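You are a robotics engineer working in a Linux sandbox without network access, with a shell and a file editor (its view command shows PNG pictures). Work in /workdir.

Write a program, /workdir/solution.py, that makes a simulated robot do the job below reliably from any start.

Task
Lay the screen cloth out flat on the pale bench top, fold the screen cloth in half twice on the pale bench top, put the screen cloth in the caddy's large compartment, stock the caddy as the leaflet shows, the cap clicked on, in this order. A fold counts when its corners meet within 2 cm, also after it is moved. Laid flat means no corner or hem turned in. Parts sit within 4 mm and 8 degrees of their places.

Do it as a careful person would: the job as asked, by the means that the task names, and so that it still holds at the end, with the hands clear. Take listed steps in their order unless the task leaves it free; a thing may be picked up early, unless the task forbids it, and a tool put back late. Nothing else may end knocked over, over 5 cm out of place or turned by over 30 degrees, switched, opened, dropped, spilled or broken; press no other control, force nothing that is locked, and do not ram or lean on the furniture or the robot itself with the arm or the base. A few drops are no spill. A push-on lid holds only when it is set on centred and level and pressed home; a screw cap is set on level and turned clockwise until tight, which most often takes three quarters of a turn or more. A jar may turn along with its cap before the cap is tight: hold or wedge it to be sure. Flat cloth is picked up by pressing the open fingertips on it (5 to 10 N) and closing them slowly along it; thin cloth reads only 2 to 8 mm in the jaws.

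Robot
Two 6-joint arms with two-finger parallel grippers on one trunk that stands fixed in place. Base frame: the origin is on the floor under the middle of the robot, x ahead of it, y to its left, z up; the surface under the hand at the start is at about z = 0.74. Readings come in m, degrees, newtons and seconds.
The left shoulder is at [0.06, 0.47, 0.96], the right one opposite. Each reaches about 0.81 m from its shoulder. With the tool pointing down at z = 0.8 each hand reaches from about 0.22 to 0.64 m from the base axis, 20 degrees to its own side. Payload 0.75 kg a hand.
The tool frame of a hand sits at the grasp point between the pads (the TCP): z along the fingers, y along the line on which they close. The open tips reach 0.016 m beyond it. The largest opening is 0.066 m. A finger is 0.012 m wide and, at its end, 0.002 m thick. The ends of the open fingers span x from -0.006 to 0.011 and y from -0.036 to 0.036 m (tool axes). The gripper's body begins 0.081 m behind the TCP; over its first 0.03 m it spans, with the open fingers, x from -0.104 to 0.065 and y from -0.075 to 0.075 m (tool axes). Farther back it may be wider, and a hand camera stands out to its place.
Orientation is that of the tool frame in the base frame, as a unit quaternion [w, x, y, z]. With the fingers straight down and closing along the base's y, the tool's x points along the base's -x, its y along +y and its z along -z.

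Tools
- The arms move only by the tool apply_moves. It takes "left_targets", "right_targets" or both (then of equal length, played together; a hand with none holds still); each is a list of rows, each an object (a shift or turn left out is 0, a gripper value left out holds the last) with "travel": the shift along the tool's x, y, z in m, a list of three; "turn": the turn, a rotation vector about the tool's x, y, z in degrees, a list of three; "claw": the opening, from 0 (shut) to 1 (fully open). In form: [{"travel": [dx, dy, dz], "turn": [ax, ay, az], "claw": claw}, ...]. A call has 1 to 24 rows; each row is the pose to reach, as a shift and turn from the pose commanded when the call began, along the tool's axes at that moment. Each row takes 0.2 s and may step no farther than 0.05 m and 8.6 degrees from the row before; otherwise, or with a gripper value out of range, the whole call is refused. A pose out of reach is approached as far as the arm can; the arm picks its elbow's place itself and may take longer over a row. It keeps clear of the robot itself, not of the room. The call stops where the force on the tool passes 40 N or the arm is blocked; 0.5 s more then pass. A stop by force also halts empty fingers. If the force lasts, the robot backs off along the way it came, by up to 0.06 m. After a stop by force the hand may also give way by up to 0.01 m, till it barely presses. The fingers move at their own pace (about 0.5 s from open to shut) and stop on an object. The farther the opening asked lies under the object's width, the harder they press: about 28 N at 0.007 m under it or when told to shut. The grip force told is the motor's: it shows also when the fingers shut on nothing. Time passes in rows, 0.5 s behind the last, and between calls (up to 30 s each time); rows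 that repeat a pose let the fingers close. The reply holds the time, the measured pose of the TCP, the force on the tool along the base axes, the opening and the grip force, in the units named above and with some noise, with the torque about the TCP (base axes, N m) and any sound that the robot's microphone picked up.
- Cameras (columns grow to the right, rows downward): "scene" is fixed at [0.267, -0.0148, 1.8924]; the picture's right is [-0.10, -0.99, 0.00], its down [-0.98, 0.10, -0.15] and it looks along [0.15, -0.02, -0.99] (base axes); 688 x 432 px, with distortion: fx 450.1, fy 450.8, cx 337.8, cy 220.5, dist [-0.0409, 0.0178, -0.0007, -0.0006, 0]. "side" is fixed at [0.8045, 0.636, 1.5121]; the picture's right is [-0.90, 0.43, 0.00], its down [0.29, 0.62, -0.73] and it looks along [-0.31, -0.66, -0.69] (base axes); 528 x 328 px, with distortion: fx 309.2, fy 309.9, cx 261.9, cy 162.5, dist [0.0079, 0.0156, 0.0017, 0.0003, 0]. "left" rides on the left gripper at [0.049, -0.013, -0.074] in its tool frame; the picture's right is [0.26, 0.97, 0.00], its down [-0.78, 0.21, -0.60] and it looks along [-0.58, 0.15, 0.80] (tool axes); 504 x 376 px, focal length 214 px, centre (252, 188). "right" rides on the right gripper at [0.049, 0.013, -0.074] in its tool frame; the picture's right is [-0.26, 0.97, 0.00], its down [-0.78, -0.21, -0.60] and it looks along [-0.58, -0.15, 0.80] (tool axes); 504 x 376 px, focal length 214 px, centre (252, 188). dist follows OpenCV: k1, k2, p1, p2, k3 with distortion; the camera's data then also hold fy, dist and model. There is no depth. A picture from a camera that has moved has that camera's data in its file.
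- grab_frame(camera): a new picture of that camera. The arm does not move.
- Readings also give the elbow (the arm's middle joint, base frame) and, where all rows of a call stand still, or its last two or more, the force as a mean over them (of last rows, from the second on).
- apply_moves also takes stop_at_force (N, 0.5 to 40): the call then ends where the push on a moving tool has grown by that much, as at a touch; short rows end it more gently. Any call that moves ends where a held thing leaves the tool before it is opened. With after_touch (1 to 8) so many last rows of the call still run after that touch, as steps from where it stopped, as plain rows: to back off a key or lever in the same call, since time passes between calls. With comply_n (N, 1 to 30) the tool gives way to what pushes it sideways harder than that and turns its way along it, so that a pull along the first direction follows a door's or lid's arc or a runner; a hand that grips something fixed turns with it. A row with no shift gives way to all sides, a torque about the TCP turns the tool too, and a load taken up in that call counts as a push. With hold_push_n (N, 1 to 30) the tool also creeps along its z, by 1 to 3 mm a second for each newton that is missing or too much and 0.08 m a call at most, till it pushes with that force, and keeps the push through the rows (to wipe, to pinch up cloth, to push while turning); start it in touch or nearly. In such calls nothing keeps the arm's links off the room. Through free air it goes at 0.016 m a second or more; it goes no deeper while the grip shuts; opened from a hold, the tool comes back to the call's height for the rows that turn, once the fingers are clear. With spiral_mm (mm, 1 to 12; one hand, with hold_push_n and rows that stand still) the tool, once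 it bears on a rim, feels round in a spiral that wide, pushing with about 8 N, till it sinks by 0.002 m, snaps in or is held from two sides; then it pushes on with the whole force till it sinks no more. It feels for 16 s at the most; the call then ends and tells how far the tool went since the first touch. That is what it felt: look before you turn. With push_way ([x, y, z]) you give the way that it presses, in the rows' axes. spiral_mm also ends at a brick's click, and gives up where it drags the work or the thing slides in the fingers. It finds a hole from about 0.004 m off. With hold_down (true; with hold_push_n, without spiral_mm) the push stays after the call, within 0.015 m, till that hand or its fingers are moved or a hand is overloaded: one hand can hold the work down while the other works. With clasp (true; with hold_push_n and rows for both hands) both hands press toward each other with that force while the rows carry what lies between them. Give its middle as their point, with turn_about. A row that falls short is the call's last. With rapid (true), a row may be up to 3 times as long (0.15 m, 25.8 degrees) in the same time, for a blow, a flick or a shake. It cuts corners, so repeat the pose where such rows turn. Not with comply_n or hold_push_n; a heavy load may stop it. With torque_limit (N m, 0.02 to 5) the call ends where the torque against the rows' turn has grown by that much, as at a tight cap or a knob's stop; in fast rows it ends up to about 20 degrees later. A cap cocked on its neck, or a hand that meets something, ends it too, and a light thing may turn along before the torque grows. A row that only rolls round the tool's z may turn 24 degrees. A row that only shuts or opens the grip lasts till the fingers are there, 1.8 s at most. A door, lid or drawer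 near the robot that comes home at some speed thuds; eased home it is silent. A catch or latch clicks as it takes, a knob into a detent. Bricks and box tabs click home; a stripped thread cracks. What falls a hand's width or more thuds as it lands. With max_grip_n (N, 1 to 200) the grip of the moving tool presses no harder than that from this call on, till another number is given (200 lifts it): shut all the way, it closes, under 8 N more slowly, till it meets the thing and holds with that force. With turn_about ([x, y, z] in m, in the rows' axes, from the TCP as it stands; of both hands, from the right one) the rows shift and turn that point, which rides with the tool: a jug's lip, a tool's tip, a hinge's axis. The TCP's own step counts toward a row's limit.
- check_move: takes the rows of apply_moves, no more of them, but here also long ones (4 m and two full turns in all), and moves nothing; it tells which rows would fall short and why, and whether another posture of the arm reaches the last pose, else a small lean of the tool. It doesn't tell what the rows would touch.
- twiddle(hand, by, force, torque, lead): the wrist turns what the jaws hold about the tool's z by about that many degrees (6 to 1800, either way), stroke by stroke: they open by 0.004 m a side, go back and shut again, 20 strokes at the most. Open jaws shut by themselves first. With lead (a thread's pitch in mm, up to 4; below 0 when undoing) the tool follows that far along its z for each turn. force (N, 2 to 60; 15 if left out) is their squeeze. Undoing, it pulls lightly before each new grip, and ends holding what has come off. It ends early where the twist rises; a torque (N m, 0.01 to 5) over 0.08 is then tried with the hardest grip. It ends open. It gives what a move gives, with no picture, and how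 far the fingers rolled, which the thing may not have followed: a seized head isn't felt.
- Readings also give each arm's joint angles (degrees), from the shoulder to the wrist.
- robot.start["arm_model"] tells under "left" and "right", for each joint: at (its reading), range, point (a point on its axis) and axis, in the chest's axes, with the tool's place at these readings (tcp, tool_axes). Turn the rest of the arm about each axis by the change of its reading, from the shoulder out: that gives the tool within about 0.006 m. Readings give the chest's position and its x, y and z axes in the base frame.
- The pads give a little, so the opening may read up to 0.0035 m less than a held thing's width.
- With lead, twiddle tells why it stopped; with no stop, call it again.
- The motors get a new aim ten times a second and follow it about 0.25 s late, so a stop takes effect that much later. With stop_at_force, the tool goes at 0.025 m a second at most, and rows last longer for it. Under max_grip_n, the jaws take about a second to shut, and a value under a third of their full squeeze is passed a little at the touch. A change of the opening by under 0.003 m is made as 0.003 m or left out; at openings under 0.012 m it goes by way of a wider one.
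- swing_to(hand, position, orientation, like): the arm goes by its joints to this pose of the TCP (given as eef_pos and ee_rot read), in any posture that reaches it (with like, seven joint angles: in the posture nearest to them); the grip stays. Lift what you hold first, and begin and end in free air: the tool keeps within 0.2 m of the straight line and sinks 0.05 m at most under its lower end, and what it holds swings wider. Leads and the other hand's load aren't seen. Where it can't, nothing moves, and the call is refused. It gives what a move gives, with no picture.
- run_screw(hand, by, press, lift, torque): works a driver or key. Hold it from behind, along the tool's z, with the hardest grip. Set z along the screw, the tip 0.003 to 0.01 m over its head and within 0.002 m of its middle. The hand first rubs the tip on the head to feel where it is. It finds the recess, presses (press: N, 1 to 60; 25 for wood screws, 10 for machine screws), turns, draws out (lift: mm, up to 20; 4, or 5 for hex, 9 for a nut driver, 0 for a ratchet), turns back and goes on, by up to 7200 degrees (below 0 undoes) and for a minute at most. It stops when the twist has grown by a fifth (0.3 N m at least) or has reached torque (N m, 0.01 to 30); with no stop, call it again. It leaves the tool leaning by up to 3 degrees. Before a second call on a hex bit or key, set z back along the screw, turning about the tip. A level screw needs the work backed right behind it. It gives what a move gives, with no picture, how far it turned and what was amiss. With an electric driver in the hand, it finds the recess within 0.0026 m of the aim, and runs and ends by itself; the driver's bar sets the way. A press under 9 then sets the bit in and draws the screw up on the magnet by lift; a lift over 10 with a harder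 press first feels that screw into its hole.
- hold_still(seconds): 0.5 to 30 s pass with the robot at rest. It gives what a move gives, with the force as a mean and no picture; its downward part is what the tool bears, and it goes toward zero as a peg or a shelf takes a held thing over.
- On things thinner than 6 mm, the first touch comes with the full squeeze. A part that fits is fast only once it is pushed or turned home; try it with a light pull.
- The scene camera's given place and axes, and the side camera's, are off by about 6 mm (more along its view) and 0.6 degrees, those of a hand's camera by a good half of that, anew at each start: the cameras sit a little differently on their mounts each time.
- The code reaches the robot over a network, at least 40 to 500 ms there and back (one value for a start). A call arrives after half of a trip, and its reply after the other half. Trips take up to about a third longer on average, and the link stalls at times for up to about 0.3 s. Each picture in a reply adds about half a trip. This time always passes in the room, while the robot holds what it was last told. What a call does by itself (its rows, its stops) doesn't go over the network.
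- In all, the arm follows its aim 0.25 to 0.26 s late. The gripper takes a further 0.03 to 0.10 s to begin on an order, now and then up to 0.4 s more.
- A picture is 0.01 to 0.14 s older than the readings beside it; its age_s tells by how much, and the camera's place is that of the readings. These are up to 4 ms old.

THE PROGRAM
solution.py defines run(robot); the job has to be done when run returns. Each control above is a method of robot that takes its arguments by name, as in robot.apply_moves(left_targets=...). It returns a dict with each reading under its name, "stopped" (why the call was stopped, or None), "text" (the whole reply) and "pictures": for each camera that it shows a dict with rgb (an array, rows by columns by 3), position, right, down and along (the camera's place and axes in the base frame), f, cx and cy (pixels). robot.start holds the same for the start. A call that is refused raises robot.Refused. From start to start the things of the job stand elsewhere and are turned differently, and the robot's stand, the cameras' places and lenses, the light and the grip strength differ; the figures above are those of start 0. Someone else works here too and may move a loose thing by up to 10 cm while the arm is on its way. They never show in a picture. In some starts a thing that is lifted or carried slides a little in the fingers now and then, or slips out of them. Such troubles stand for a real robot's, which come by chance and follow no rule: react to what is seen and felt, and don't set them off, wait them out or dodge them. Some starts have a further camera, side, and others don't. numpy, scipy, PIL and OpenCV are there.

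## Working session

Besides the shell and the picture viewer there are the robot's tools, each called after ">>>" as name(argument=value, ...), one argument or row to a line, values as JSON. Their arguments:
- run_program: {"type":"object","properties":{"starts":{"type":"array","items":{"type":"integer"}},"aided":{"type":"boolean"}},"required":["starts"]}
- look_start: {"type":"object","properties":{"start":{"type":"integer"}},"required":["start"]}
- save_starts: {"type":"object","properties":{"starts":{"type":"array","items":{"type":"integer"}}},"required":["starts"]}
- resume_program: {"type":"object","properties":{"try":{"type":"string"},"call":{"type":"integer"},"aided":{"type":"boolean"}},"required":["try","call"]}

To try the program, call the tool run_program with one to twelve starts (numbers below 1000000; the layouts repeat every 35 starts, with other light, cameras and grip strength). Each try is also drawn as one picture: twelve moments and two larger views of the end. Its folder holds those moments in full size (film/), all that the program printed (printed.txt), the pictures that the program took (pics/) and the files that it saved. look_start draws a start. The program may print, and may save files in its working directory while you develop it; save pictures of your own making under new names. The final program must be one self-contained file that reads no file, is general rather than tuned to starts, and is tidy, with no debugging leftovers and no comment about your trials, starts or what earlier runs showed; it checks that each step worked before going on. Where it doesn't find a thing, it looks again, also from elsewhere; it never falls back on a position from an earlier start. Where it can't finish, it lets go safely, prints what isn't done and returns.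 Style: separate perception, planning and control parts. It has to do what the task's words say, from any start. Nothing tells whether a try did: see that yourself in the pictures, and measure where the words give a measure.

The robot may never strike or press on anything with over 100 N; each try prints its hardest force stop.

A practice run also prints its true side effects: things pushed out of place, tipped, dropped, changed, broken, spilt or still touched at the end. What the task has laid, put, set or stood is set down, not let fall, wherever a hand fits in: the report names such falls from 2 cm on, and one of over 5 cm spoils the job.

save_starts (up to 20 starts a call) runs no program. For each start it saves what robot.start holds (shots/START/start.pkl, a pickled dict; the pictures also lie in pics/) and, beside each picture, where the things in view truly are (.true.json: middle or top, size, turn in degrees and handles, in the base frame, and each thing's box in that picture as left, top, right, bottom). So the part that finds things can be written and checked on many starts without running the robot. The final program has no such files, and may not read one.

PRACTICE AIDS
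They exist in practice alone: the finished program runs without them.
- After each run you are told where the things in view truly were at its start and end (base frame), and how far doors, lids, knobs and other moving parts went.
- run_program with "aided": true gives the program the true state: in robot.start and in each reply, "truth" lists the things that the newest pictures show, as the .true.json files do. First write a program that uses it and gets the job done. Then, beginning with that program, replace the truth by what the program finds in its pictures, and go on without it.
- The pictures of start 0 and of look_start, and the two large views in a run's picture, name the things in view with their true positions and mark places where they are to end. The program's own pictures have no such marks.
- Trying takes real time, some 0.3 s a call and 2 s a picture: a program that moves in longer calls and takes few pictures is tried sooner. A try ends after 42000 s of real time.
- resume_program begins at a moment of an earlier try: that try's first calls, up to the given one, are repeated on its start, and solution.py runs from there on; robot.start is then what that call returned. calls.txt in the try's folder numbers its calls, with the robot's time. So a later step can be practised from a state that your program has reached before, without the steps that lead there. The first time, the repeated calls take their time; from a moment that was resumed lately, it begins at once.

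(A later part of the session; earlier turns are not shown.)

```bash
cd /workdir; cat src/50_control.py src/70_run.py; cat dev/dbg.py dev/t10.py
```

```text
# ======================================================================================
# Control: soft arms that follow true poses
# ======================================================================================

ROW_TIME, ROWS_PER_CALL = 0.2, 24
ROW_SHIFT, ROW_TURN = 0.048, 8.2


def quaternion(axes):
    x, y, z, w = Rotation.from_matrix(axes).as_quat()
    return [float(w), float(x), float(y), float(z)]


def eased(count):
    """Shares of a way after each of count rows, with a soft start and stop."""
    t = np.arange(1, count + 1) / count
    return t - 0.6 * np.sin(2 * np.pi * t) / (2 * np.pi)


def rows_needed(start, goal, speed):
    turn = np.degrees(length(turn_vector(start.axes.T @ goal.axes)))
    return int(np.ceil(1.6 * max(length(goal.place - start.place) / (speed * ROW_TIME), turn / 7.0, 0.6)))


def straight(start, goal, speed=0.15, count=None):
    """Poses that take the fingertips along a straight line."""
    turn = turn_vector(start.axes.T @ goal.axes)
    return [Pose.with_tip(start.tip + t * (goal.tip - start.tip), start.axes @ turn_matrix(t * turn))
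            for t in eased(count or rows_needed(start, goal, speed))]


def around(side, start, goal, speed=0.2):
    """Poses that take the hand round its shoulder, never twisting the wrist past its stop."""
    def coordinates(pose):
        reach = pose.place - SHOULDER[side]
        axes = rot_z(-heading(reach)) @ pose.axes
        axis = np.cross(-UP, axes[:, 2])
        lean = unit(axis) * np.arctan2(length(axis), -axes[2, 2])
        twist = heading((turn_matrix(-lean) @ axes @ FINGERS_DOWN)[:, 0])
        return np.r_[heading(reach), length(reach[:2]), reach[2], twist, lean]

    def pose_at(c):
        return Pose(SHOULDER[side] + at_height(c[1] * direction(c[0]), c[2]),
                    rot_z(c[0]) @ turn_matrix(c[4:]) @ rot_z(c[3]) @ FINGERS_DOWN)

    first, change = coordinates(start), coordinates(goal) - coordinates(start)
    fine = [pose_at(first + t * change) for t in np.linspace(0, 1, 9)]
    count = int(np.ceil(sum(rows_needed(a, b, speed) - 0.5 for a, b in zip(fine, fine[1:]))))
    return [pose_at(first + t * change) for t in eased(count)]


class Arm:
    """One arm: its errors, where it was told to be, and where the motors say it is."""

    def __init__(self, side):
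        self.side, self.errors = side, ArmErrors(side)
        self.joints = self.command = self.aim = None
        self.way, self.trim = np.ones(6), np.zeros(6)
        self.width = self.opening = FULL_OPENING
        self.force, self.in_step, self.misses = np.zeros(3), False, 0

    def update(self, reply):
        w, x, y, z = reply[self.side + "_ee_rot"]
        read = Pose(np.array(reply[self.side + "_eef_pos"]), Rotation.from_quat([x, y, z, w]).as_matrix())
        self.joints, self.width = inverse(self.side, read), reply[self.side + "_gripper_width"]
        self.force = np.array(reply.get(self.side + "_mean force", reply[self.side + "_contact_force"]))

    @property
    def pose(self):
        return self.errors.true_pose(self.joints)

    @property
    def goal(self):
        return self.errors.true_pose(self.aim)

    def lag(self):
        """By how much each joint stays off its command, from weight and from friction."""
        shoulder, elbow, wrist = gravity_levers(self.aim)
        sag = np.array([0, 3.0 * shoulder, 1.6 * elbow, 0, 1.2 * wrist, 0])
        friction = np.array([0.13, 0.17 + 1.7 * shoulder, 0.45, 0.08, 0.2, 0.18])
        return sag - friction * self.way + self.trim

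    def command_for(self, pose):
        """Take aim at a true pose and give the pose to command for it."""
        aim = self.errors.motor_angles(pose)
        self.way = np.clip(self.way + (aim - self.aim) / 0.08, -1, 1)
        self.aim = aim
        return forward(self.side, aim - self.lag())

    def lost_command(self):
        """After a stop, the commanded pose is the measured one."""
        self.aim, self.way, self.in_step = self.joints.copy(), np.zeros(6), False
        self.command = forward(self.side, self.aim)


class Rig:
    """The robot: moves in true poses, and pictures with true camera poses."""

    def __init__(self, robot):
        self.robot, self.arms = robot, {side: Arm(side) for side in SIDES}
        self.scene_pose, self.reply, self.heard = None, None, ""
        self.take(robot.start)
        for arm in self.arms.values():
            arm.lost_command()

    def take(self, reply):
        self.reply, self.heard = reply, self.heard + str(reply.get("heard") or "")
        for arm in self.arms.values():
            arm.update(reply)
        return reply

    @property
    def errors(self):
        return {side: arm.errors for side, arm in self.arms.items()}

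    def swing(self, side, pose):
        """Go to a pose through free air; this also makes the commanded pose known exactly."""
        arm = self.arms[side]
        for short in (0.0, 0.01, 0.03):
            arm.trim, arm.in_step = np.zeros(6), True
            arm.command = arm.command_for(pose.shifted(short * unit(SHOULDER[side] - pose.place)))
            try:
                if self.take(self.robot.swing_to(hand=side, position=arm.command.place.tolist(),
                                                 orientation=quaternion(arm.command.axes)))["stopped"]:
                    arm.lost_command()
                return
            except self.robot.Refused:
                log('REFUSED swing', side, traceback.format_exc()[-300:])  #D
                arm.lost_command()
        raise Mishap(f"the {side} arm cannot get to its pose")

    def play(self, paths, openings=None, **options):
        """Follow a list of true poses with each hand named; openings gives widths, one or one a row."""
        openings = openings or {}
        count = max([len(path) for path in paths.values()] + [np.size(widths) for widths in openings.values()])
        padded = lambda items: list(items) + [items[-1]] * (count - len(items))
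        sides = [side for side in SIDES if side in paths or side in openings]
        commands = {side: [self.arms[side].command_for(pose) for pose in padded(paths[side])] if side in paths
                    else [self.arms[side].command] * count for side in sides}
        widths = {side: padded(np.atleast_1d(openings[side])) for side in openings}
        steps, last = [], {side: self.arms[side].command for side in sides}
        for i in range(count):
            pieces = max(self.pieces(last[side], commands[side][i]) for side in sides)
            for k in range(1, pieces + 1):
                steps.append({side: (self.between(last[side], commands[side][i], k / pieces),
                                     widths[side][i] if side in widths else None) for side in sides})
            last = {side: commands[side][i] for side in sides}
        size = int(np.ceil(len(steps) / np.ceil(len(steps) / ROWS_PER_CALL)))
        for first in range(0, len(steps), size):
            chunk = steps[first:first + size]
            rows = {side + "_targets": [self.row(self.arms[side], *step[side]) for step in chunk] for side in sides}
            reply = self.take(self.robot.apply_moves(**rows, **options))
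            for side in sides:
                self.arms[side].command, width = chunk[-1][side]
                if width is not None:
                    self.arms[side].opening = width
                if reply["stopped"]:
                    self.arms[side].lost_command()
            if reply["stopped"]:
                break
        return reply

    @staticmethod
    def pieces(start, goal):
        turn = np.degrees(length(turn_vector(start.axes.T @ goal.axes)))
        return int(max(length(goal.place - start.place) / ROW_SHIFT, turn / ROW_TURN)) + 1

    @staticmethod
    def between(start, goal, share):
        return Pose(start.place + share * (goal.place - start.place),
                    start.axes @ turn_matrix(share * turn_vector(start.axes.T @ goal.axes)))

    @staticmethod
    def row(arm, pose, width):
        row = {"travel": arm.command.local(pose.place).tolist(),
               "turn": np.degrees(turn_vector(arm.command.axes.T @ pose.axes)).tolist()}
        if width is not None:
            row["claw"] = float(np.clip(width / FULL_OPENING, 0, 1))
        return row

    def move(self, side, *poses, speed=0.15, opening=None, **options):
        """Go straight through the poses, one after the other."""
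        stations = [self.arms[side].goal, *poses]
        path = [pose for a, b in zip(stations, stations[1:]) for pose in straight(a, b, speed)]
        return self.play({side: path}, None if opening is None else {side: opening}, **options)

    def glide(self, goals, speed=0.15, openings=None, **options):
        """Take each hand named straight to its goal, all in the same time."""
        count = max(rows_needed(self.arms[side].goal, goal, speed) for side, goal in goals.items())
        return self.play({side: straight(self.arms[side].goal, goal, count=count) for side, goal in goals.items()},
                         openings, **options)

    def travel(self, goals, speed=0.25, openings=None):
        """Take each hand named round its shoulder to its goal, clear of the other arm."""
        paths = transit({side: arm.goal for side, arm in self.arms.items()}, goals, speed)
        if paths is None:
            for side in SIDES:
                self.play({side: around(side, self.arms[side].goal, stowed(side), speed)})
            paths = transit({side: arm.goal for side, arm in self.arms.items()}, goals, speed)
        if paths is None:
            raise Mishap("the arms are in each other's way")
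        return self.play(paths, openings)

    def resume(self, side):
        """After a stop or a move that fell short, make the commanded pose known again."""
        self.swing(side, self.arms[side].pose.shifted(UP * 0.01))

    def withdraw(self, side):
        """Draw the hand back along its fingers to a safe height."""
        arm = self.arms[side]
        if arm.pose.tip[2] < SAFE_Z - 0.018:
            self.move(side, drawn_back(arm.goal))
        if not arm.in_step or length(arm.pose.tip - arm.goal.tip) > 0.006:
            self.resume(side)
            if arm.pose.tip[2] < SAFE_Z - 0.018:
                self.move(side, drawn_back(arm.goal))

    def stow(self, *sides):
        for side in sides:
            self.withdraw(side)
        away = [side for side in sides if length(self.arms[side].goal.place - stowed(side).place) > 0.02]
        if away:
            self.travel({side: stowed(side) for side in away}, speed=0.3)

    def fetch(self, side, pose, opening):
        """Bring one empty hand to a pose in free air, with the other out of the way."""
        self.stow(*(other for other in SIDES if other != side))
        self.withdraw(side)
        self.travel({side: pose}, openings={side: opening})
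        self.withdraw(side)

    def settle(self, side, tolerance=0.001, tries=3):
        """In free air, trim the command until the hand is at its goal."""
        arm = self.arms[side]
        for _ in range(tries):
            if length(arm.pose.tip - arm.goal.tip) < tolerance:
                break
            error = arm.aim - arm.joints
            turned = (error * arm.way < 0) & (abs(error) > 0.1)
            arm.trim -= np.where(turned, 0.0, error * (abs(error) > 0.03))
            arm.way = np.where(turned, np.sign(error), arm.way)
            self.play({side: [arm.goal] * 2})

    def ease_down(self, side, pose):
        """Come down to a pose in free air by small steps, trimming the command after each."""
        arm = self.arms[side]
        for height in (0.007, 0.0035, 0.0):
            self.play({side: straight(arm.goal, pose.shifted(UP * height), speed=0.04) + [pose.shifted(UP * height)]})
            arm.trim -= np.clip(0.8 * (arm.aim - arm.joints), -0.4, 0.4)

    def grip(self, openings, rows=3, **options):
        """Take the fingers of each hand named to a width, evenly over some rows."""
        widths = {side: np.linspace(self.arms[side].width, width, rows + 1)[1:] for side, width in openings.items()}
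        return self.play({}, widths, **options)

    def look(self, camera, frames=1):
        pictures = [self.robot.grab_frame(camera=camera)["pictures"][camera] for _ in range(frames)]
        view = View({**pictures[-1], "rgb": np.mean([picture["rgb"] for picture in pictures], axis=0, dtype=np.float32)})
        if camera in SIDES:
            axes = view.pose.axes @ CAMERA_AXES[camera].T
            view.joints = inverse(camera, Pose(view.pose.place - axes @ CAMERA_PLACE[camera], axes))
            arm = self.arms[camera]
            view.pose, view.hidden = arm.errors.camera_pose(view.joints), finger_mask(view, arm.errors.camera_on_hand(), arm.width)
        elif self.scene_pose is not None:
            view.pose = self.scene_pose
        return view


# ======================================================================================
# The job: from start to end
# ======================================================================================

def still_to_do(bench, done):
    """What is not done, in words."""
    return ([name for name, _, _ in CLOTH_STEPS if name not in done]
            + [f"put the {part.name} in its place" for part in STOCKING_ORDER if not bench or part not in bench.seated])


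def wind_down(rig, bench):
    """Set down whatever is still held and take the hands away."""
    try:
        if bench:
            put_down_anyhow(rig, bench)
        rig.stow(*SIDES)
    except Trouble as trouble:
        print(f"The hands could not be taken away: {trouble}.")


def run(robot):
    rig, bench, done = Rig(robot), None, []
    rig = begin(robot)  #D
    try:
        bench = find_bench(rig, get_ready(rig))
        checkpoint(rig, 'ready')  #D
        for part in PARTS:
            search(rig, bench, part)
        put_cloth_away(rig, bench, done)
        stock_caddy(rig, bench)
        look_at_cloth(rig, bench)
        if not lies_in_caddy(bench):
            done.pop()
    except Trouble as trouble:
        log('TROUBLE', traceback.format_exc())  #D
        print(f"Stopped: {trouble}.")
        wind_down(rig, bench)
    left = still_to_do(bench, done)
    log('END', left, 'real %.0f' % (time.time() - T0))  #D
    print(f"Not done: {'; '.join(left)}." if left else "The job is done.")
import pickle, time, os, traceback
from PIL import Image
np.set_printoptions(precision=4, suppress=True, linewidth=250)
T0=time.time(); NP=[0]; RIG=[None]; TRUTH={}
def mm(a): return np.round(1000*np.asarray(a,float),1).tolist()
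def log(*a):
    r=RIG[0]
    with open('log.txt','a') as f: print('[%d t%.0f]'%(r.robot.n,r.reply['t']) if r else '',*a,file=f)
def thing(rig,name): return TRUTH.get(name)
def true_part(rig,part):
    t=TRUTH.get(part.name)
    return 'TRUE(%s foot %.1f tilt %s%s)'%(mm(t['centre'][:2]),1000*t['foot_top_z'][0],t['tilt'],'' if t['n']==rig.robot.n else ' old') if t else 'TRUE?'
def shot(view,tag,pieces=(),k=1):
    im=np.ascontiguousarray(np.clip(view.rgb,0,255).astype(np.uint8))
    for P,c in pieces: cv2.polylines(im,[cv2.convexHull((view.project(P).clip(-2000,2000)*16).astype(np.int32))],True,(255,0,255),1,cv2.LINE_AA,4)
    Image.fromarray(im).save('s%03d_%s.jpg'%(RIG[0].robot.n,tag),quality=92)
def pack(v): return dict(rgb=np.clip(v.rgb+0.5,0,255).astype(np.uint8),place=v.pose.place,axes=v.pose.axes,focal=v.focal,centre=v.centre,dist=v.distortion,hidden=v.hidden)
def state(rig):
    return dict(scene=(rig.scene_pose.place,rig.scene_pose.axes),arms={s:dict(e=a.errors.values,cmd=(a.command.place,a.command.axes),aim=a.aim,way=a.way,trim=a.trim,opening=a.opening) for s,a in rig.arms.items()})
def load_state(rig,name):
    d=pickle.load(open(name,'rb')); rig.scene_pose=Pose(*d['scene'])
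    for s,a in rig.arms.items():
        v=d['arms'][s]; a.errors.values=v['e']; a.command=Pose(*v['cmd']); a.aim=v['aim']; a.way=v['way']; a.trim=v['trim']; a.opening=v['opening']; a.in_step=True
    rig.robot.n=d['n']; return d
class Counted:
    def __init__(s,robot,base=0): s._r=robot; s.n=base; s.start=robot.start; s.Refused=robot.Refused; s.note(robot.start)
    def note(s,r):
        for t in r.get('truth') or []: TRUTH[t['name']]={**t,'n':s.n}
    def __getattr__(s,k):
        f=getattr(s._r,k)
        def g(**kw):
            r=f(**kw); s.n+=1; s.note(r); L=r['text'].split('\n'); i=[j for j,l in enumerate(L) if l.startswith('chest axes')]
            note=[l for l in L[i[0]+1:] if not l.startswith('stops so far')] if i else []
            if note or r.get('stopped'): log('NOTE',k,' | '.join(note)[:400],'STOPPED',r.get('stopped'),{a:b for a,b in r.items() if 'sound' in a or 'hear' in a})
            return r
        return g
def begin(robot,path=None):
    rig=RIG[0]=Rig(Counted(robot))
    if path: rig.extra=load_state(rig,'/workdir/runs/'+path)
    return rig
def checkpoint(rig,name,**extra):
    rig.take(rig.robot.hold_still(seconds=0.5))
    pickle.dump({**state(rig),'n':rig.robot.n,**extra},open(name+'.pkl','wb')); log('CHECKPOINT',name,'real %.0f'%(time.time()-T0))
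def top_view(view,marks=(),lo=(0.2,-0.6),hi=(0.75,0.5),cell=0.0015,outline=None):
    g=Grid(np.array(lo),np.array(hi),cell); im=np.clip(cv2.remap(view.rgb.astype(np.float32),g.pixels(view),None,cv2.INTER_CUBIC),0,255).astype(np.uint8)
    if outline is not None: cv2.polylines(im,[(g.index(outline.points)[:,::-1]*16).astype(np.int32)],True,(0,0,255),1,cv2.LINE_AA,4)
    for k,m in enumerate(marks):
        p=tuple(int(v) for v in g.index(np.array(m))[::-1]); cv2.circle(im,p,3,(255,0,0),1); cv2.putText(im,str(k),(p[0]+4,p[1]-4),0,.4,(255,0,0),1)
    return im
def top(rig,tag,view=None,extra=(),**kw):
    view=view or rig.look('scene'); c=TRUTH.get('screen cloth') or {}
    Image.fromarray(top_view(view,list(c.get('own_corners',[]))+list(extra),**kw)).save('s%03d_%s_top.jpg'%(rig.robot.n,tag),quality=92)
    return view
def keep(view,tag,h=None):
    rig=RIG[0]; d=dict(view=pack(view),truth={k:v for k,v in TRUTH.items()},n=rig.robot.n)
    if h is not None:
        hand=h.arm.pose; g=h.held.carried(h.grip,hand)
        d.update(part=h.part.name,side=h.side,hand=(hand.place,hand.axes),guess=(g.foot,g.axis),width=h.arm.width,seated=[p.name for p in h.bench.seated],caddy=(h.bench.caddy.middle,h.bench.caddy.yaw))
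    pickle.dump(d,open('k%03d_%s.pkl'%(rig.robot.n,tag),'wb'))
def tc():
    t=TRUTH.get('screen cloth'); return np.array(t['own_corners'])
def clog(tag):
    t=TRUTH.get('screen cloth')
    if t: C=tc(); log(tag,'corners',np.round(C*1000).astype(int).tolist(),'gaps',np.round(1000*length(C[:,None]-C[None])[np.triu_indices(4,1)]).astype(int).tolist(),'open',t['lies_open'],'top',t['top_z'],'' if t['n']==RIG[0].robot.n else 'old')
def csnap(scene,bench,tag,extra=()):
    rig=RIG[0]; o=bench.cloth; clog(tag)
    if o is None: return
    l,b=o.sides(); log(tag,'area %.3f'%(o.area/CLOTH_SIDE**2),'sides',mm(l),'bulge',mm(b),'miss',mm(-o.depth(o.full_corners())),'FLAT' if lies_flat(o) else '')
    top(rig,tag,scene,lo=bench.place(-0.02,1.04),hi=bench.place(0.46,0.08),cell=0.0016)
    pickle.dump(dict(view=pack(scene),outline=o.points,truth=dict(TRUTH),held=np.array(extra),corner=bench.corner,tray=(bench.tray.middle,bench.tray.yaw),caddy=(bench.caddy.middle,bench.caddy.yaw)),open('c%03d_%s.pkl'%(rig.robot.n,tag),'wb'))
FILM=[]
def film(rig,tag,cams):
    if tag in FILM:
        for c in cams:
            try: shot(rig.look(c),tag+'_'+c[0])
            except rig.robot.Refused: pass
        clog(tag)
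def rejoin(robot,path,n):
    rig=begin(robot,path); rig.robot.n=n
    for s in SIDES: rig.arms[s].lost_command(); rig.arms[s].opening=rig.arms[s].width; rig.resume(s)
    return rig
SNAPS=itertools.count()
def stage_hook(rig,bench,k): checkpoint(rig,'st%d_%d'%(k,rig.robot.n+1),faces=bench.fold_faces)
def layers(bench,order):
    C=tc()*1000; m,inw=bench.cloth.side_facing(bench.fold_faces); m=m*1000; rt=np.array([inw[1],-inw[0]])
    log('LAYERS u',np.round((C[order,:2]-m)@inw).astype(int),'v',np.round((C[order,:2]-m)@rt).astype(int),'z',np.round(C[order,2]-740).astype(int),'max %.0f'%length(C[:,None]-C[None]).max(),'top',TRUTH['screen cloth']['top_z'],'share %.2f'%(4*bench.cloth.share),mm(bench.cloth.box()))
def layer_order():
    C=tc(); r=np.argsort(C[:,1]); R=sorted(r[:2],key=lambda i:C[i,2]); L=sorted(r[2:],key=lambda i:C[i,2]); return [R[1],R[0],L[0],L[1]]
import re
class Enough(Exception): pass
FILM+=['creased','both','laid']
ORDER=[None]
def peek(rig):
    rig.robot.grab_frame(camera='right'); return tc()*1000
def trace(rig,tag,order,way,sides=SIDES):
    C=peek(rig)
    tip=np.mean([rig.arms[s].pose.tip for s in sides],0)*1000; b=-direction(way); rt=np.array([b[1],-b[0]]); I=lambda a:np.round(a).astype(int)
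    log('TR',tag,'u',I((C[order,:2]-tip[:2])@b),'v',I((C[order,:2]-tip[:2])@rt),'z',I(C[order,2]-740),'tipz %.0f'%(tip[2]-740),'max %.0f'%length(C[:,None]-C[None]).max(),'top %.0f'%(1000*TRUTH['screen cloth']['top_z']-740),'w',[rig.arms[s].width for s in SIDES])
def bar_way(rig): return heading(rig.arms['right'].pose.tip-rig.arms['left'].pose.tip)-90
_follow=follow
def traced(tag,order,sides):
    def f(rig,paths):
        global follow
        follow=_follow; trace(rig,tag+' start',order,bar_way(rig),sides)
        z=[p.tip[2] for p in paths['left']]; k=int(np.argmax(np.array(z)>max(z)-1e-4))+1
        _follow(rig,{s:p[:k]+p[k-1:k]*2 for s,p in paths.items()}); trace(rig,tag+' hang',order,bar_way(rig),sides)
        if tag=='F2': film(rig,'both',['side'])
        _follow(rig,{s:p[k:] for s,p in paths.items()}); trace(rig,tag+' laid',order,bar_way(rig),sides)
    return f
def f1(rig,bench):
    global follow
    grips=needed(plan_first_fold(rig.errors,bench))[0]; key,tw=bar_between(grips); F=tc()
    r=np.argsort(F[:,:2]@direction(key[3])); f=lambda i:F[i,:2]@direction(key[3]+90); o=sorted(r[:2],key=f)+sorted(r[2:],key=f)   # Lb Lt Rb Rt
    ORDER[0]=[o[3],o[2],o[0],o[1]]; follow=traced('F1',o,SIDES)
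    try: fold_once(rig,bench)
    finally: follow=_follow
def f2(rig,bench):
    global follow
    follow=traced('F2',ORDER[0],['right'])
    try: fold_again(rig,bench)
    finally: follow=_follow
def q(k):
    def g(bench):
        layers(bench,ORDER[0]); log('WOULD',OLD[k][2](bench)); return True
    return g
OLD=list(CLOTH_STEPS)
CLOTH_STEPS[1]=(OLD[1][0],f1,OLD[1][2]); CLOTH_STEPS[2]=(OLD[2][0],f2,q(2)); CLOTH_STEPS[3]=(OLD[3][0],OLD[3][1],q(3))
_spread=spread_once
def spread_once(rig,*a):
    if rig.reply['t']>1200: raise Enough()
    return _spread(rig,*a)
_handle=handle
def handle(rig,*a):
    if rig.reply['t']>1400: raise Enough()
    return _handle(rig,*a)
def run(robot):
    rig=begin(robot)
    try:
        bench=find_bench(rig,get_ready(rig)); checkpoint(rig,'ready')
        for part in PARTS: search(rig,bench,part)
        put_cloth_away(rig,bench,[]); stock_caddy(rig,bench); log('ALL STOCKED')
    except Exception: log(traceback.format_exc())
    log('real',time.time()-T0)
```

```bash
cd /workdir; cat src/22_cloth_view.py src/33_plan_cloth.py
```

```text
# ======================================================================================
# Perception: the cloth's outline
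# ======================================================================================

CLOTH_SIDE = 0.294
CLOTH_Z = BENCH_Z + 0.002


def yellowness(view):
    """How much less blue than the bench top each warm pixel is: 0 on the wood, up to 0.6 on the cloth."""
    if "yellow" not in view.cache:
        tint = tints(view)
        warm = (tint[..., 0] > -0.16) & (tint[..., 0] < 0.24) & (tint[..., 2] > -1.3)
        view.cache["yellow"] = (1 - np.exp(-tint[..., 1])) * warm
    return view.cache["yellow"]


def cloth_mask(view, grid, z=CLOTH_Z):
    """The cloth on a map. Its sheen makes some folds pale, so the border is set by the yellow next to it."""
    yellow = remap(yellowness(view), grid.pixels(view, z))
    pixel = (view.pose.place[2] - z) / view.focal[0] / grid.cell
    rough = yellow > 0.13
    mask = shrink(rough, 2.2 * pixel) | (rough & (yellow > 0.5 * cv2.dilate(yellow, disc(2.5 * pixel))))
    return grow(shrink(mask, 0.002 / grid.cell), 0.002 / grid.cell), yellow


def polygon_area(points):
    x, y = points.T
    return 0.5 * float(x @ np.roll(y, -1) - y @ np.roll(x, -1))


def resampled(ring, step):
    """Evenly spaced points along a closed line."""
    ring = np.vstack([ring, ring[:1]])
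    way = np.r_[0, np.cumsum(length(np.diff(ring, axis=0)))]
    marks = np.linspace(0, way[-1], max(int(way[-1] / step), 8), endpoint=False)
    return np.stack([np.interp(marks, way, ring[:, k]) for k in range(2)], -1)


def crossing(*lines):
    """Where the straight lines through two sets of points meet."""
    normals = np.array([np.linalg.svd(points - points.mean(0))[2][1] for points in lines])
    return np.linalg.lstsq(normals, [normal @ points.mean(0) for normal, points in zip(normals, lines)], rcond=None)[0]


class Outline:
    """The cloth's outline on the bench, anticlockwise."""
    STEP = 0.002

    def __init__(self, points):
        self.points = resampled(points if polygon_area(points) > 0 else points[::-1], self.STEP)
        self.area = polygon_area(self.points)
        self.share = self.area / CLOTH_SIDE ** 2
        moments = cv2.moments(self.points.astype(np.float32) * 1000)
        self.middle = np.array([moments["m10"], moments["m01"]]) / moments["m00"] / 1000

    def along(self, index, way):
        """The point so far along the outline from the point with that index."""
        return self.points[(index + int(round(way / self.STEP))) % len(self.points)]

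    def nearest(self, point):
        return int(length(self.points - point[:2]).argmin())

    def depth(self, points):
        """How far inside the outline each point lies; negative outside."""
        ring = (self.points * 1000).astype(np.float32)
        return np.array([cv2.pointPolygonTest(ring, (float(x), float(y)), True)
                         for x, y in np.atleast_2d(points)[:, :2] * 1000]) / 1000

    def angles(self, span):
        """The inner angle at each point, between the points span before and behind it."""
        index = np.arange(len(self.points))
        back, ahead = self.along(index, -span) - self.points, self.along(index, span) - self.points
        return np.degrees(np.arctan2(ahead[:, 0] * back[:, 1] - ahead[:, 1] * back[:, 0], (back * ahead).sum(1))) % 360

    def tips(self, span=0.03, widest=135):
        """The indices of the outline's sharp points, sharpest first."""
        angles, reach = self.angles(span), int(span / self.STEP)
        around_each = np.min([np.roll(angles, shift) for shift in range(-reach, reach + 1)], axis=0)
        return sorted(np.flatnonzero((angles <= around_each) & (angles < widest)), key=lambda i: angles[i])

    def outward(self, index, span=0.03):
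        """The direction in which the outline points at a tip, or faces on an edge."""
        chord = unit(self.points[index] - self.along(index, -span)) + unit(self.along(index, span) - self.points[index])
        return unit([chord[1], -chord[0]])

    def bulge(self, first, second):
        """How far the outline strays from the straight line between two of its points, on the straighter side."""
        low, high = sorted((first, second))
        along = unit(self.points[high] - self.points[low])
        off = abs((self.points - self.points[low]) @ [-along[1], along[0]])
        return float(min(off[low:high + 1].max(), np.r_[off[high:], off[:low + 1]].max()))

    def corners(self):
        """The indices of the four points that lie farthest into the corners of the smallest box round the outline."""
        angle = cv2.minAreaRect(self.points.astype(np.float32) * 1000)[2]
        return [int((self.points @ direction(angle + 45 + 90 * k)).argmax()) for k in range(4)]

    def box(self):
        """The width and the length of the smallest box round the outline."""
        return np.sort(cv2.minAreaRect(self.points.astype(np.float32) * 1000)[1]) / 1000

    def spread(self, way):
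        """How widely the outline is spread in a direction."""
        return float(np.std(self.points @ way))

    def stretch(self, index, first, last):
        """The points from so far to so far along the outline from the point with that index."""
        return self.points[(index + np.arange(int(first / self.STEP), int(last / self.STEP) + 1)) % len(self.points)]

    def full_corner(self, index, near=0.035, far=0.09):
        """Where the straight stretches of outline before and behind a corner would meet."""
        return crossing(self.stretch(index, -far, -near), self.stretch(index, near, far))

    def frame(self):
        """The corners of the four straight lines through the middles of the sides."""
        corners, count = self.corners(), len(self.points)
        spans = [(after - index) % count * self.STEP for index, after in zip(corners, np.roll(corners, -1))]
        sides = [self.stretch(index, 0.17 * span, 0.83 * span) for index, span in zip(corners, spans)]
        return np.array([crossing(sides[k - 1], sides[k]) for k in range(4)])

    def weave(self):
        """The ends of five lines from side to side, in each of the two directions of the weave."""
        frame, lines = self.frame(), []
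        for a, b, c, d in (frame, np.roll(frame, 1, 0)):
            for ends in np.linspace([a, d], [b, c], 11)[1::2]:
                lines.append(ends + self.depth(ends)[:, None] * unit(ends - ends[::-1]))
        return np.reshape(lines, (2, 5, 2, 2))

    def side_facing(self, way):
        """The middle of the side that faces a direction, and the way in from there."""
        frame = self.frame()
        sides = [((frame[k] + frame[k - 1]) / 2, direction(heading(frame[k] - frame[k - 1]) + 90)) for k in range(4)]
        return min(sides, key=lambda side: side[1] @ way)

    def full_corners(self):
        return np.array([self.full_corner(index) for index in self.corners()])

    def sides(self):
        """The lengths of the sides between those corners, and how far the outline strays from each."""
        corners = self.corners()
        pairs = list(zip(corners, corners[1:] + corners[:1]))
        return np.array([(length(self.points[a] - self.points[b]), self.bulge(a, b)) for a, b in pairs]).T


def lies_flat(cloth):
    """Whether the outline is that of the whole square, with all its corners and hems out."""
    corners = cloth.full_corners()
    return (cloth.share > 0.93 and length(corners - np.roll(corners, 1, 0)).min() > CLOTH_SIDE - 0.017
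            and cloth.depth(corners).min() > -0.0085 and cloth.sides()[1].max() < 0.012)


def lies_folded(cloth, folds):
    """Whether the outline is that of the square folded in half so often; a layer that is out of line widens it."""
    over = cloth.box() - np.array([CLOTH_SIDE / 2, CLOTH_SIDE / folds])
    return (over.max() < 0.014 and over.min() > -0.018 and cloth.share > 0.88 / 2 ** folds
            and cloth.depth(cloth.full_corners()).min() > -0.012)


def see_cloth(view, floor_at, z=CLOTH_Z):
    """The outline of the largest yellow patch on the bench, or None."""
    grid = Grid(np.array([0.1, -0.75]), np.array([0.9, 0.65]), 0.001)
    mask, yellow = cloth_mask(view, grid, z)
    patches = [patch for patch in blobs(mask, smallest=6000)
               if np.percentile(yellow[patch], 90) > 0.25 and (floor_at(grid.xy[patch]) > 0).mean() > 0.6]
    if not patches:
        return None
    ring = max(cv2.findContours(patches[0].astype(np.uint8), cv2.RETR_EXTERNAL, cv2.CHAIN_APPROX_NONE)[0], key=len)
    return Outline(grid.place(ring[:, 0, ::-1].astype(float)))


# ======================================================================================
# Planning: spreading the cloth
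# ======================================================================================

TUNE = dict(inset=0.023, side=0.013, press=3.0, slack=0.002, deep=0.052, opening=0.045, dside=0.018, back=0.7, extra=0.02)
HEM_GAP = CLOTH_SIDE - 0.024      # between two pinches at the ends of a hem
TOWARDS = {180 + turn: (turn / 25) ** 2 for turn in range(-40, 41, 10)}
AWAY = {turn: (turn / 25) ** 2 for turn in range(-40, 41, 10)}


def tip_spot(cloth, tip, ridge, slack, inset=0.027):
    return Spot(cloth.points[tip] - inset * cloth.outward(tip), ridge, slack)


def hem_spots(cloth, tips):
    """Spots by two tips. At a square corner the pinch lies close to the side, clear of the hem between them."""
    ends = cloth.points[list(tips)]
    full = np.array([cloth.full_corner(tip) for tip in tips])
    ends = np.where(length(full - ends)[:, None] < 0.009, (full + ends) / 2, ends)
    along = unit(ends[1] - ends[0])
    inward = np.array([-along[1], along[0]]) * np.sign(np.cross(np.r_[along, 0], np.r_[cloth.middle - ends[0], 0])[2])
    spots = []
    for tip, end, way in zip(tips, ends, (along, -along)):
        spot, square = tip_spot(cloth, tip, heading(along), 75), end + TUNE['side'] * way + TUNE['inset'] * inward
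        spots.append(replace(spot, place=square) if cloth.depth(square)[0] > 0.009 else spot)
    return spots


def tip_doubt(cloth, tip):
    """What speaks against a tip of the outline being one of the cloth's corners."""
    near, far = cloth.angles(0.018)[tip], cloth.angles(0.045)[tip]
    return (max(near - 105, 0) / 18) ** 2 + (max(far - 100, 0) / 22) ** 2


def tip_pairs(cloth, last_held):
    """Pairs of tips with what speaks against them: the ends of a hem are best, opposite corners next."""
    pairs = []
    for tips in itertools.combinations(cloth.tips()[:8], 2):
        ends = cloth.points[list(tips)]
        span = length(ends[1] - ends[0])
        hem = ((span - 0.287) / (0.022 if span > 0.287 else 0.04)) ** 2 + min((cloth.bulge(*tips) / 0.025) ** 2, 2.5)
        diagonal = 3.5 + ((span - 0.4) / 0.07) ** 2 + 10 * (cloth.share > 0.62)
        held = (cdist(ends, last_held) < 0.06).any(1).sum()
        pairs.append((min(hem, diagonal) + sum(tip_doubt(cloth, tip) for tip in tips) + (0, 0.5, 8)[held], tips))
    return sorted(pairs, key=lambda pair: pair[0])


def plan_two_hands(errors, bench, last_held):
    """The best two pinches for stretching the cloth; or None."""
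    cloth, solids = bench.cloth, bench.solids()
    best = (7.0 if cloth.share < 0.35 else 10.0 if cloth.share < 0.62 else 14.0, None)
    for cost, tips in tip_pairs(cloth, last_held):
        for order in (tips, tips[::-1]) if cost < best[0] else ():
            for grips in itertools.islice(pinch_pairs(errors, hem_spots(cloth, order), solids), 6):
                total = cost + 0.3 * sum(grip.cost for grip in grips.values())
                if total < best[0] and paths_clear(raising_bar(errors, bench, grips)[0], solids):
                    best = total, grips
    log('pairs', [(round(float(c), 1), mm(cloth.points[t[0]]), mm(cloth.points[t[1]])) for c, t in tip_pairs(cloth, last_held)[:3]], 'best %.1f' % best[0])  #D
    return best[1]


def raising_bar(errors, bench, grips):
    """Paths that lift the cloth by two pinches and bring it before the robot, and the bar's key there."""
    key, twists = bar_between(grips, 0.035)
    top = np.array([bench.corner[0] / 2 + 0.31, bench.work_area().middle[1] / 2 + 0.05, BENCH_Z + 0.34, -90, key[4]])
    halfway = np.r_[0.6 * key[:2] + 0.2 * (bench.cloth.middle + top[:2]), BENCH_Z + 0.2, key[3:]]
    return bar_paths(errors, [key, halfway, top], twists), top


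def plan_bar_lay(errors, bench, key, twists, trail, tilts=(0, 0)):
    """Paths that take a cloth that hangs from two hands down to the bench, and their heading; None if there are none."""
    best = np.inf, None
    for cost, end, way in trail.sites(bench, SIDES, key[4])[:30]:
        keys = trail.keys(end, way, wrap(way, 180) - 90, key[4])
        over = np.r_[keys[0, :2], max(keys[0, 2], min(key[2], keys[0, 2] + 0.03)), keys[0, 3:]]
        last = bar_paths(errors, keys[[-1, -1]], twists, tilts) if cost < best[0] else None
        cost += sum((path[-1].axes[2, 1] / 0.08) ** 2 for path in last.values()) if last else np.inf
        if cost < best[0] and paths_clear(paths := bar_paths(errors, [key, over, *keys], twists, tilts), bench.solids()):
            best = cost, (paths, way)
            log('site', mm(end), way, 'cost %.1f' % cost)  #D
    return best[1]


def whole_hems(cloth, last_held):
    """The ends of the stretches of outline that look like whole hems, with what speaks against each; best first."""
    if cloth.share > 0.7:
        frame = cloth.frame()
        hems = [(frame[[k - 1, k]], 0.0) for k in range(4)]
    else:
        hems = [(cloth.points[list(tips)], 1 + sum(tip_doubt(cloth, tip) for tip in tips))
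                for tips in itertools.combinations(cloth.tips()[:8], 2)]
    rated = []
    for ends, doubt in hems:
        doubt += ((length(ends[1] - ends[0]) - 0.29) / 0.015) ** 2 + ((np.minimum(cloth.depth(ends), 0) / 0.02) ** 2).sum()
        doubt += (abs(cloth.depth(np.linspace(*ends, 9)[2:-2])).max() / 0.012) ** 2
        rated.append((doubt + 3.0 * (cdist(ends, last_held) < 0.09).any(1).all(), ends))
    return sorted(rated, key=lambda hem: hem[0])


def deep_spots(cloth, ends, tries):
    """Spots by the two sides, so far inside a hem that a flap of cloth is left beyond the fingers."""
    along = unit(ends[1] - ends[0])
    inward = unit(cloth.middle - ends[0] - along * (along @ (cloth.middle - ends[0])))
    spots = []
    for end, way in zip(ends, (along, -along)):
        places = end + (TUNE['deep'] + 0.003 * tries) * inward + np.arange(-0.02, 0.06, 0.002)[:, None] * way
        inside = np.min([cloth.depth(places + off * inward) for off in (-0.02, 0, 0.02)], axis=0) > TUNE['dside'] - 0.003 + 0.004 * tries
        spots += [Spot(place, heading(along), 15, TUNE['opening']) for place in places[inside][:1]]
    return spots


def plan_deep_hold(errors, bench, last_held, tries):
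    """Pinches well inside a hem that lies out whole; or None."""
    best, solids = (5.0, None), bench.solids()
    for doubt, ends in whole_hems(bench.cloth, last_held):
        spots = deep_spots(bench.cloth, ends, tries) if doubt < best[0] else []
        for order in (spots, spots[::-1]) if len(spots) == 2 else ():
            for grips in itertools.islice(pinch_pairs(errors, order, solids), 6):
                cost = doubt + 0.5 * sum(grip.cost for grip in grips.values())
                if cost < best[0] and paths_clear(raising_bar(errors, bench, grips)[0], solids):
                    best = cost, grips
    log('hems', [(round(float(c), 1), mm(e.mean(0))) for c, e in whole_hems(bench.cloth, last_held)[:4]], 'best %.1f' % best[0])  #D
    return best[1]


def presses_at(errors, bench, rim, inward, shift):
    """The ways for shut fingers to press on the cloth just inside a point of its rim and shift it, best first."""
    places = rim + np.arange(0.02, 0.1, 0.004)[:, None] * inward
    found, solids = [], bench.solids()
    for place in places[bench.cloth.depth(places) > 0.017][:7:3]:
        for turn in (0, -40, 40, -80, 80) if len(found) < 3 else ():
            yaw = heading(place - SHOULDER[errors.side][:2]) + turn
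            tilt = max(level_tilt(errors.side, at_height(at, BENCH_Z - 0.005), yaw) for at in (place, place + shift))
            options = (Pinch(place, yaw, tilt + more, 0.0, ((tilt + more) / 30) ** 2 + (length(place - rim) / 0.04) ** 2 + (turn / 200) ** 2)
                       for more in (0, 15, -15))
            found += itertools.islice((press for press in options if press.possible(errors, solids)
                                       and replace(press, place=place + shift).possible(errors, solids)), 1)
    return sorted(found, key=lambda press: press.cost)


def plan_draw(errors, bench, options):
    """The best of some options (cost, two points of the rim, the ways in from them, their shifts): its points,
    and the hands' presses and shifts; or None."""
    best = np.inf, None
    for (cost, *ends), order in itertools.product(sorted(options, key=lambda option: option[0]), (1, -1)):
        ways = [presses_at(errors[side], bench, *end) if cost < best[0] else [] for side, *end in zip(SIDES[::order], *ends)]
        for pair in itertools.product(*ways):
            total, presses = cost + pair[0].cost + pair[1].cost, dict(zip(SIDES[::order], pair))
            if total < best[0] and both_fit(errors, presses):
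                best = total, (ends[0], presses, dict(zip(SIDES[::order], ends[2])))
    return best[1]


def slack_lines(cloth):
    """Lines across the cloth that are too short, each with its lack. A pull along the weave cannot do harm,
    but a diagonal must not be drawn longer than the weave allows, or it rises in a ridge."""
    frame, weave = cloth.frame(), cloth.weave()
    spans = length(weave[:, :, 1] - weave[:, :, 0])
    diagonal = length(np.minimum(spans.max(1), CLOTH_SIDE - 0.002))
    lines = [(ends, CLOTH_SIDE - span) for ends, span in zip(weave.reshape(-1, 2, 2), spans.flat) if span < CLOTH_SIDE - 0.009]
    return lines + [(ends, min(lack, 0.06)) for ends in (frame[::2], frame[1::2]) if (lack := diagonal - length(ends[1] - ends[0])) > 0.006]


def plan_pull(errors, bench, in_vain):
    """How to pull the cloth taut along a slack line, unless such a line has been pulled in vain; or None."""
    options = []
    for (ends, lack), share in itertools.product(slack_lines(bench.cloth), (0.5, 0.3, 0.7, 0.1, 0.9)):
        inward = unit(ends[::-1] - ends)
        shifts = -inward * (lack * np.array([[share], [1 - share]]) + TUNE['extra'] / 2)
        cramped = ((np.maximum(0.02 - room_at(bench, ends + shifts), 0) / 0.015) ** 2).sum()
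        if all(abs(inward[0] @ unit(other[1] - other[0])) < 0.9 for other in in_vain):
            options.append((cramped + abs(share - 0.5) - lack / 0.008, ends, inward, shifts))
    log('slack', [(mm(e.mean(0)), round(float(heading(e[1] - e[0]))), round(1000 * l)) for e, l in slack_lines(bench.cloth)])  #D
    return plan_draw(errors, bench, options)


def plan_stroke(errors, bench, corner):
    """How one finger pins the cloth inside a turned-up corner while the other sweeps out over it:
    the hand, and its grips at the start and at the end; or None."""
    outward, solids, options = unit(corner - bench.cloth.middle), bench.solids(), []
    width = min(0.02 - 2 * bench.cloth.depth(corner)[0], FULL_OPENING - 0.004)
    for side in SIDES:
        for end in pinches(errors[side], Spot(corner - (width / 2 - 0.002) * outward, heading(outward) + 90, 15, width + 0.004), solids):
            end = end.dipping(heading(-outward), 3)
            start = replace(end, place=end.place - (end.opening - 0.006) / 2 * outward, opening=0.006)
            options += [(side, start, end)] if start.possible(errors[side], solids) else []
    return min(options, key=lambda option: option[2].cost, default=None)


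def plan_slide(errors, bench):
    """How to draw a flat cloth by its leading hem to where it has more room; or None."""
    frame, options = bench.cloth.frame(), []
    room = lambda shift: min(room_at(bench, bench.cloth.points + shift).min(), 0.015)
    for k, turn, way in itertools.product(range(4), (-45, 0, 45), (0.015, 0.03, 0.045)):
        corners = frame[[k - 1, k]]
        ahead = direction(heading(corners.mean(0) - bench.cloth.middle) + turn)
        if room(way * ahead) > room(0) + 0.005:
            options.append(((0.015 - room(way * ahead)) / 0.002 + abs(turn) / 45 + way / 0.03,
                            corners, unit(bench.cloth.middle - corners), np.array([(way + 0.008) * ahead] * 2)))
    return plan_draw(errors, bench, options)


def sheet_shape(gap, hang, ahead=0.035):
    """The outline of a cloth that trails behind a bar: a triangle behind a long bar, else a rectangle."""
    half = gap / 2 + 0.012
    back = 0.03 if gap > 0.33 else half
    return [(ahead, half), (-hang, back), (-hang, -back), (ahead, -half)]


def inner_spots(bench):
    """Spots well inside a cloth whose tips no hand can get at; they may lie in the caddy or on the tray."""
    cloth = bench.cloth
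    places = np.vstack([cloth.middle, (cloth.middle + cloth.points[::len(cloth.points) // 6]) / 2])
    return [Spot(place, 0, 90, 0.045, BENCH_Z + 2 * LINING * (bench.floor_at(place) > BENCH_Z))
            for place in places[(cloth.depth(places) > 0.015) & (bench.floor_at(places) > 0)]]


def plan_one_hand(errors, bench, last_held, tries):
    """A pinch at a tip, and a path that lets the cloth hang from it and lays it out as a strip; or None."""
    cloth, solids, options = bench.cloth, bench.solids(), []
    tips = cloth.tips(widest=170)
    for tip, side in itertools.product(tips[:8], SIDES):
        spot = tip_spot(cloth, tip, heading(cloth.outward(tip)), 60, 0.025 + 0.006 * min(tries, 3))
        held_before = len(last_held) and length(last_held - spot.place).min() < 0.04
        merit = length(cloth.points[tip] - cloth.middle) / 0.05 - tip_doubt(cloth, tip) - 3 * held_before
        options += [(0.3 * grip.cost - merit, side, grip) for grip in pinches(errors[side], spot, solids)[:3]]
    for spot, side in itertools.product(inner_spots(bench) if not options else (), SIDES):
        options += [(grip.cost, side, grip) for grip in pinches(errors[side], spot, solids)[:1]]
    hang = 0.385
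    for _, side, grip in sorted(options, key=lambda option: option[0]):
        trail = Trail(paying_out(hang, 0.012), [(0.02, 0), (-0.25, 0.07), (-hang, 0), (-0.25, -0.07)],
                      {-MIRROR[side] * way: ((way - 70) / 25) ** 2 for way in range(30, 101, 10)})
        for _, end, way in trail.sites(bench, [side])[:12]:
            top = at_height(cloth.middle, BENCH_Z + hang + 0.13)
            yaw = heading(end - SHOULDER[side][:2]) if abs(wrap(grip.yaw - heading(top - SHOULDER[side]))) < 100 else grip.yaw
            keys = trail.keys(end, way, yaw, 0)
            rising = [grip.key(0.035), [*(grip.place + top[:2]) / 2, BENCH_Z + 0.17, grip.yaw, 0], [*top, yaw, 0],
                      [*(keys[0, :2] + top[:2]) / 2, top[2] - 0.02, yaw, 0]]
            paths = {side: hand_path(errors[side], filled_in([*rising, *keys]))}
            if paths_clear(paths, solids):
                log('strip', side, mm(grip.place), round(grip.yaw), grip.tilt, mm(end), way)  #D
                return {side: grip}, paths
    return None
```

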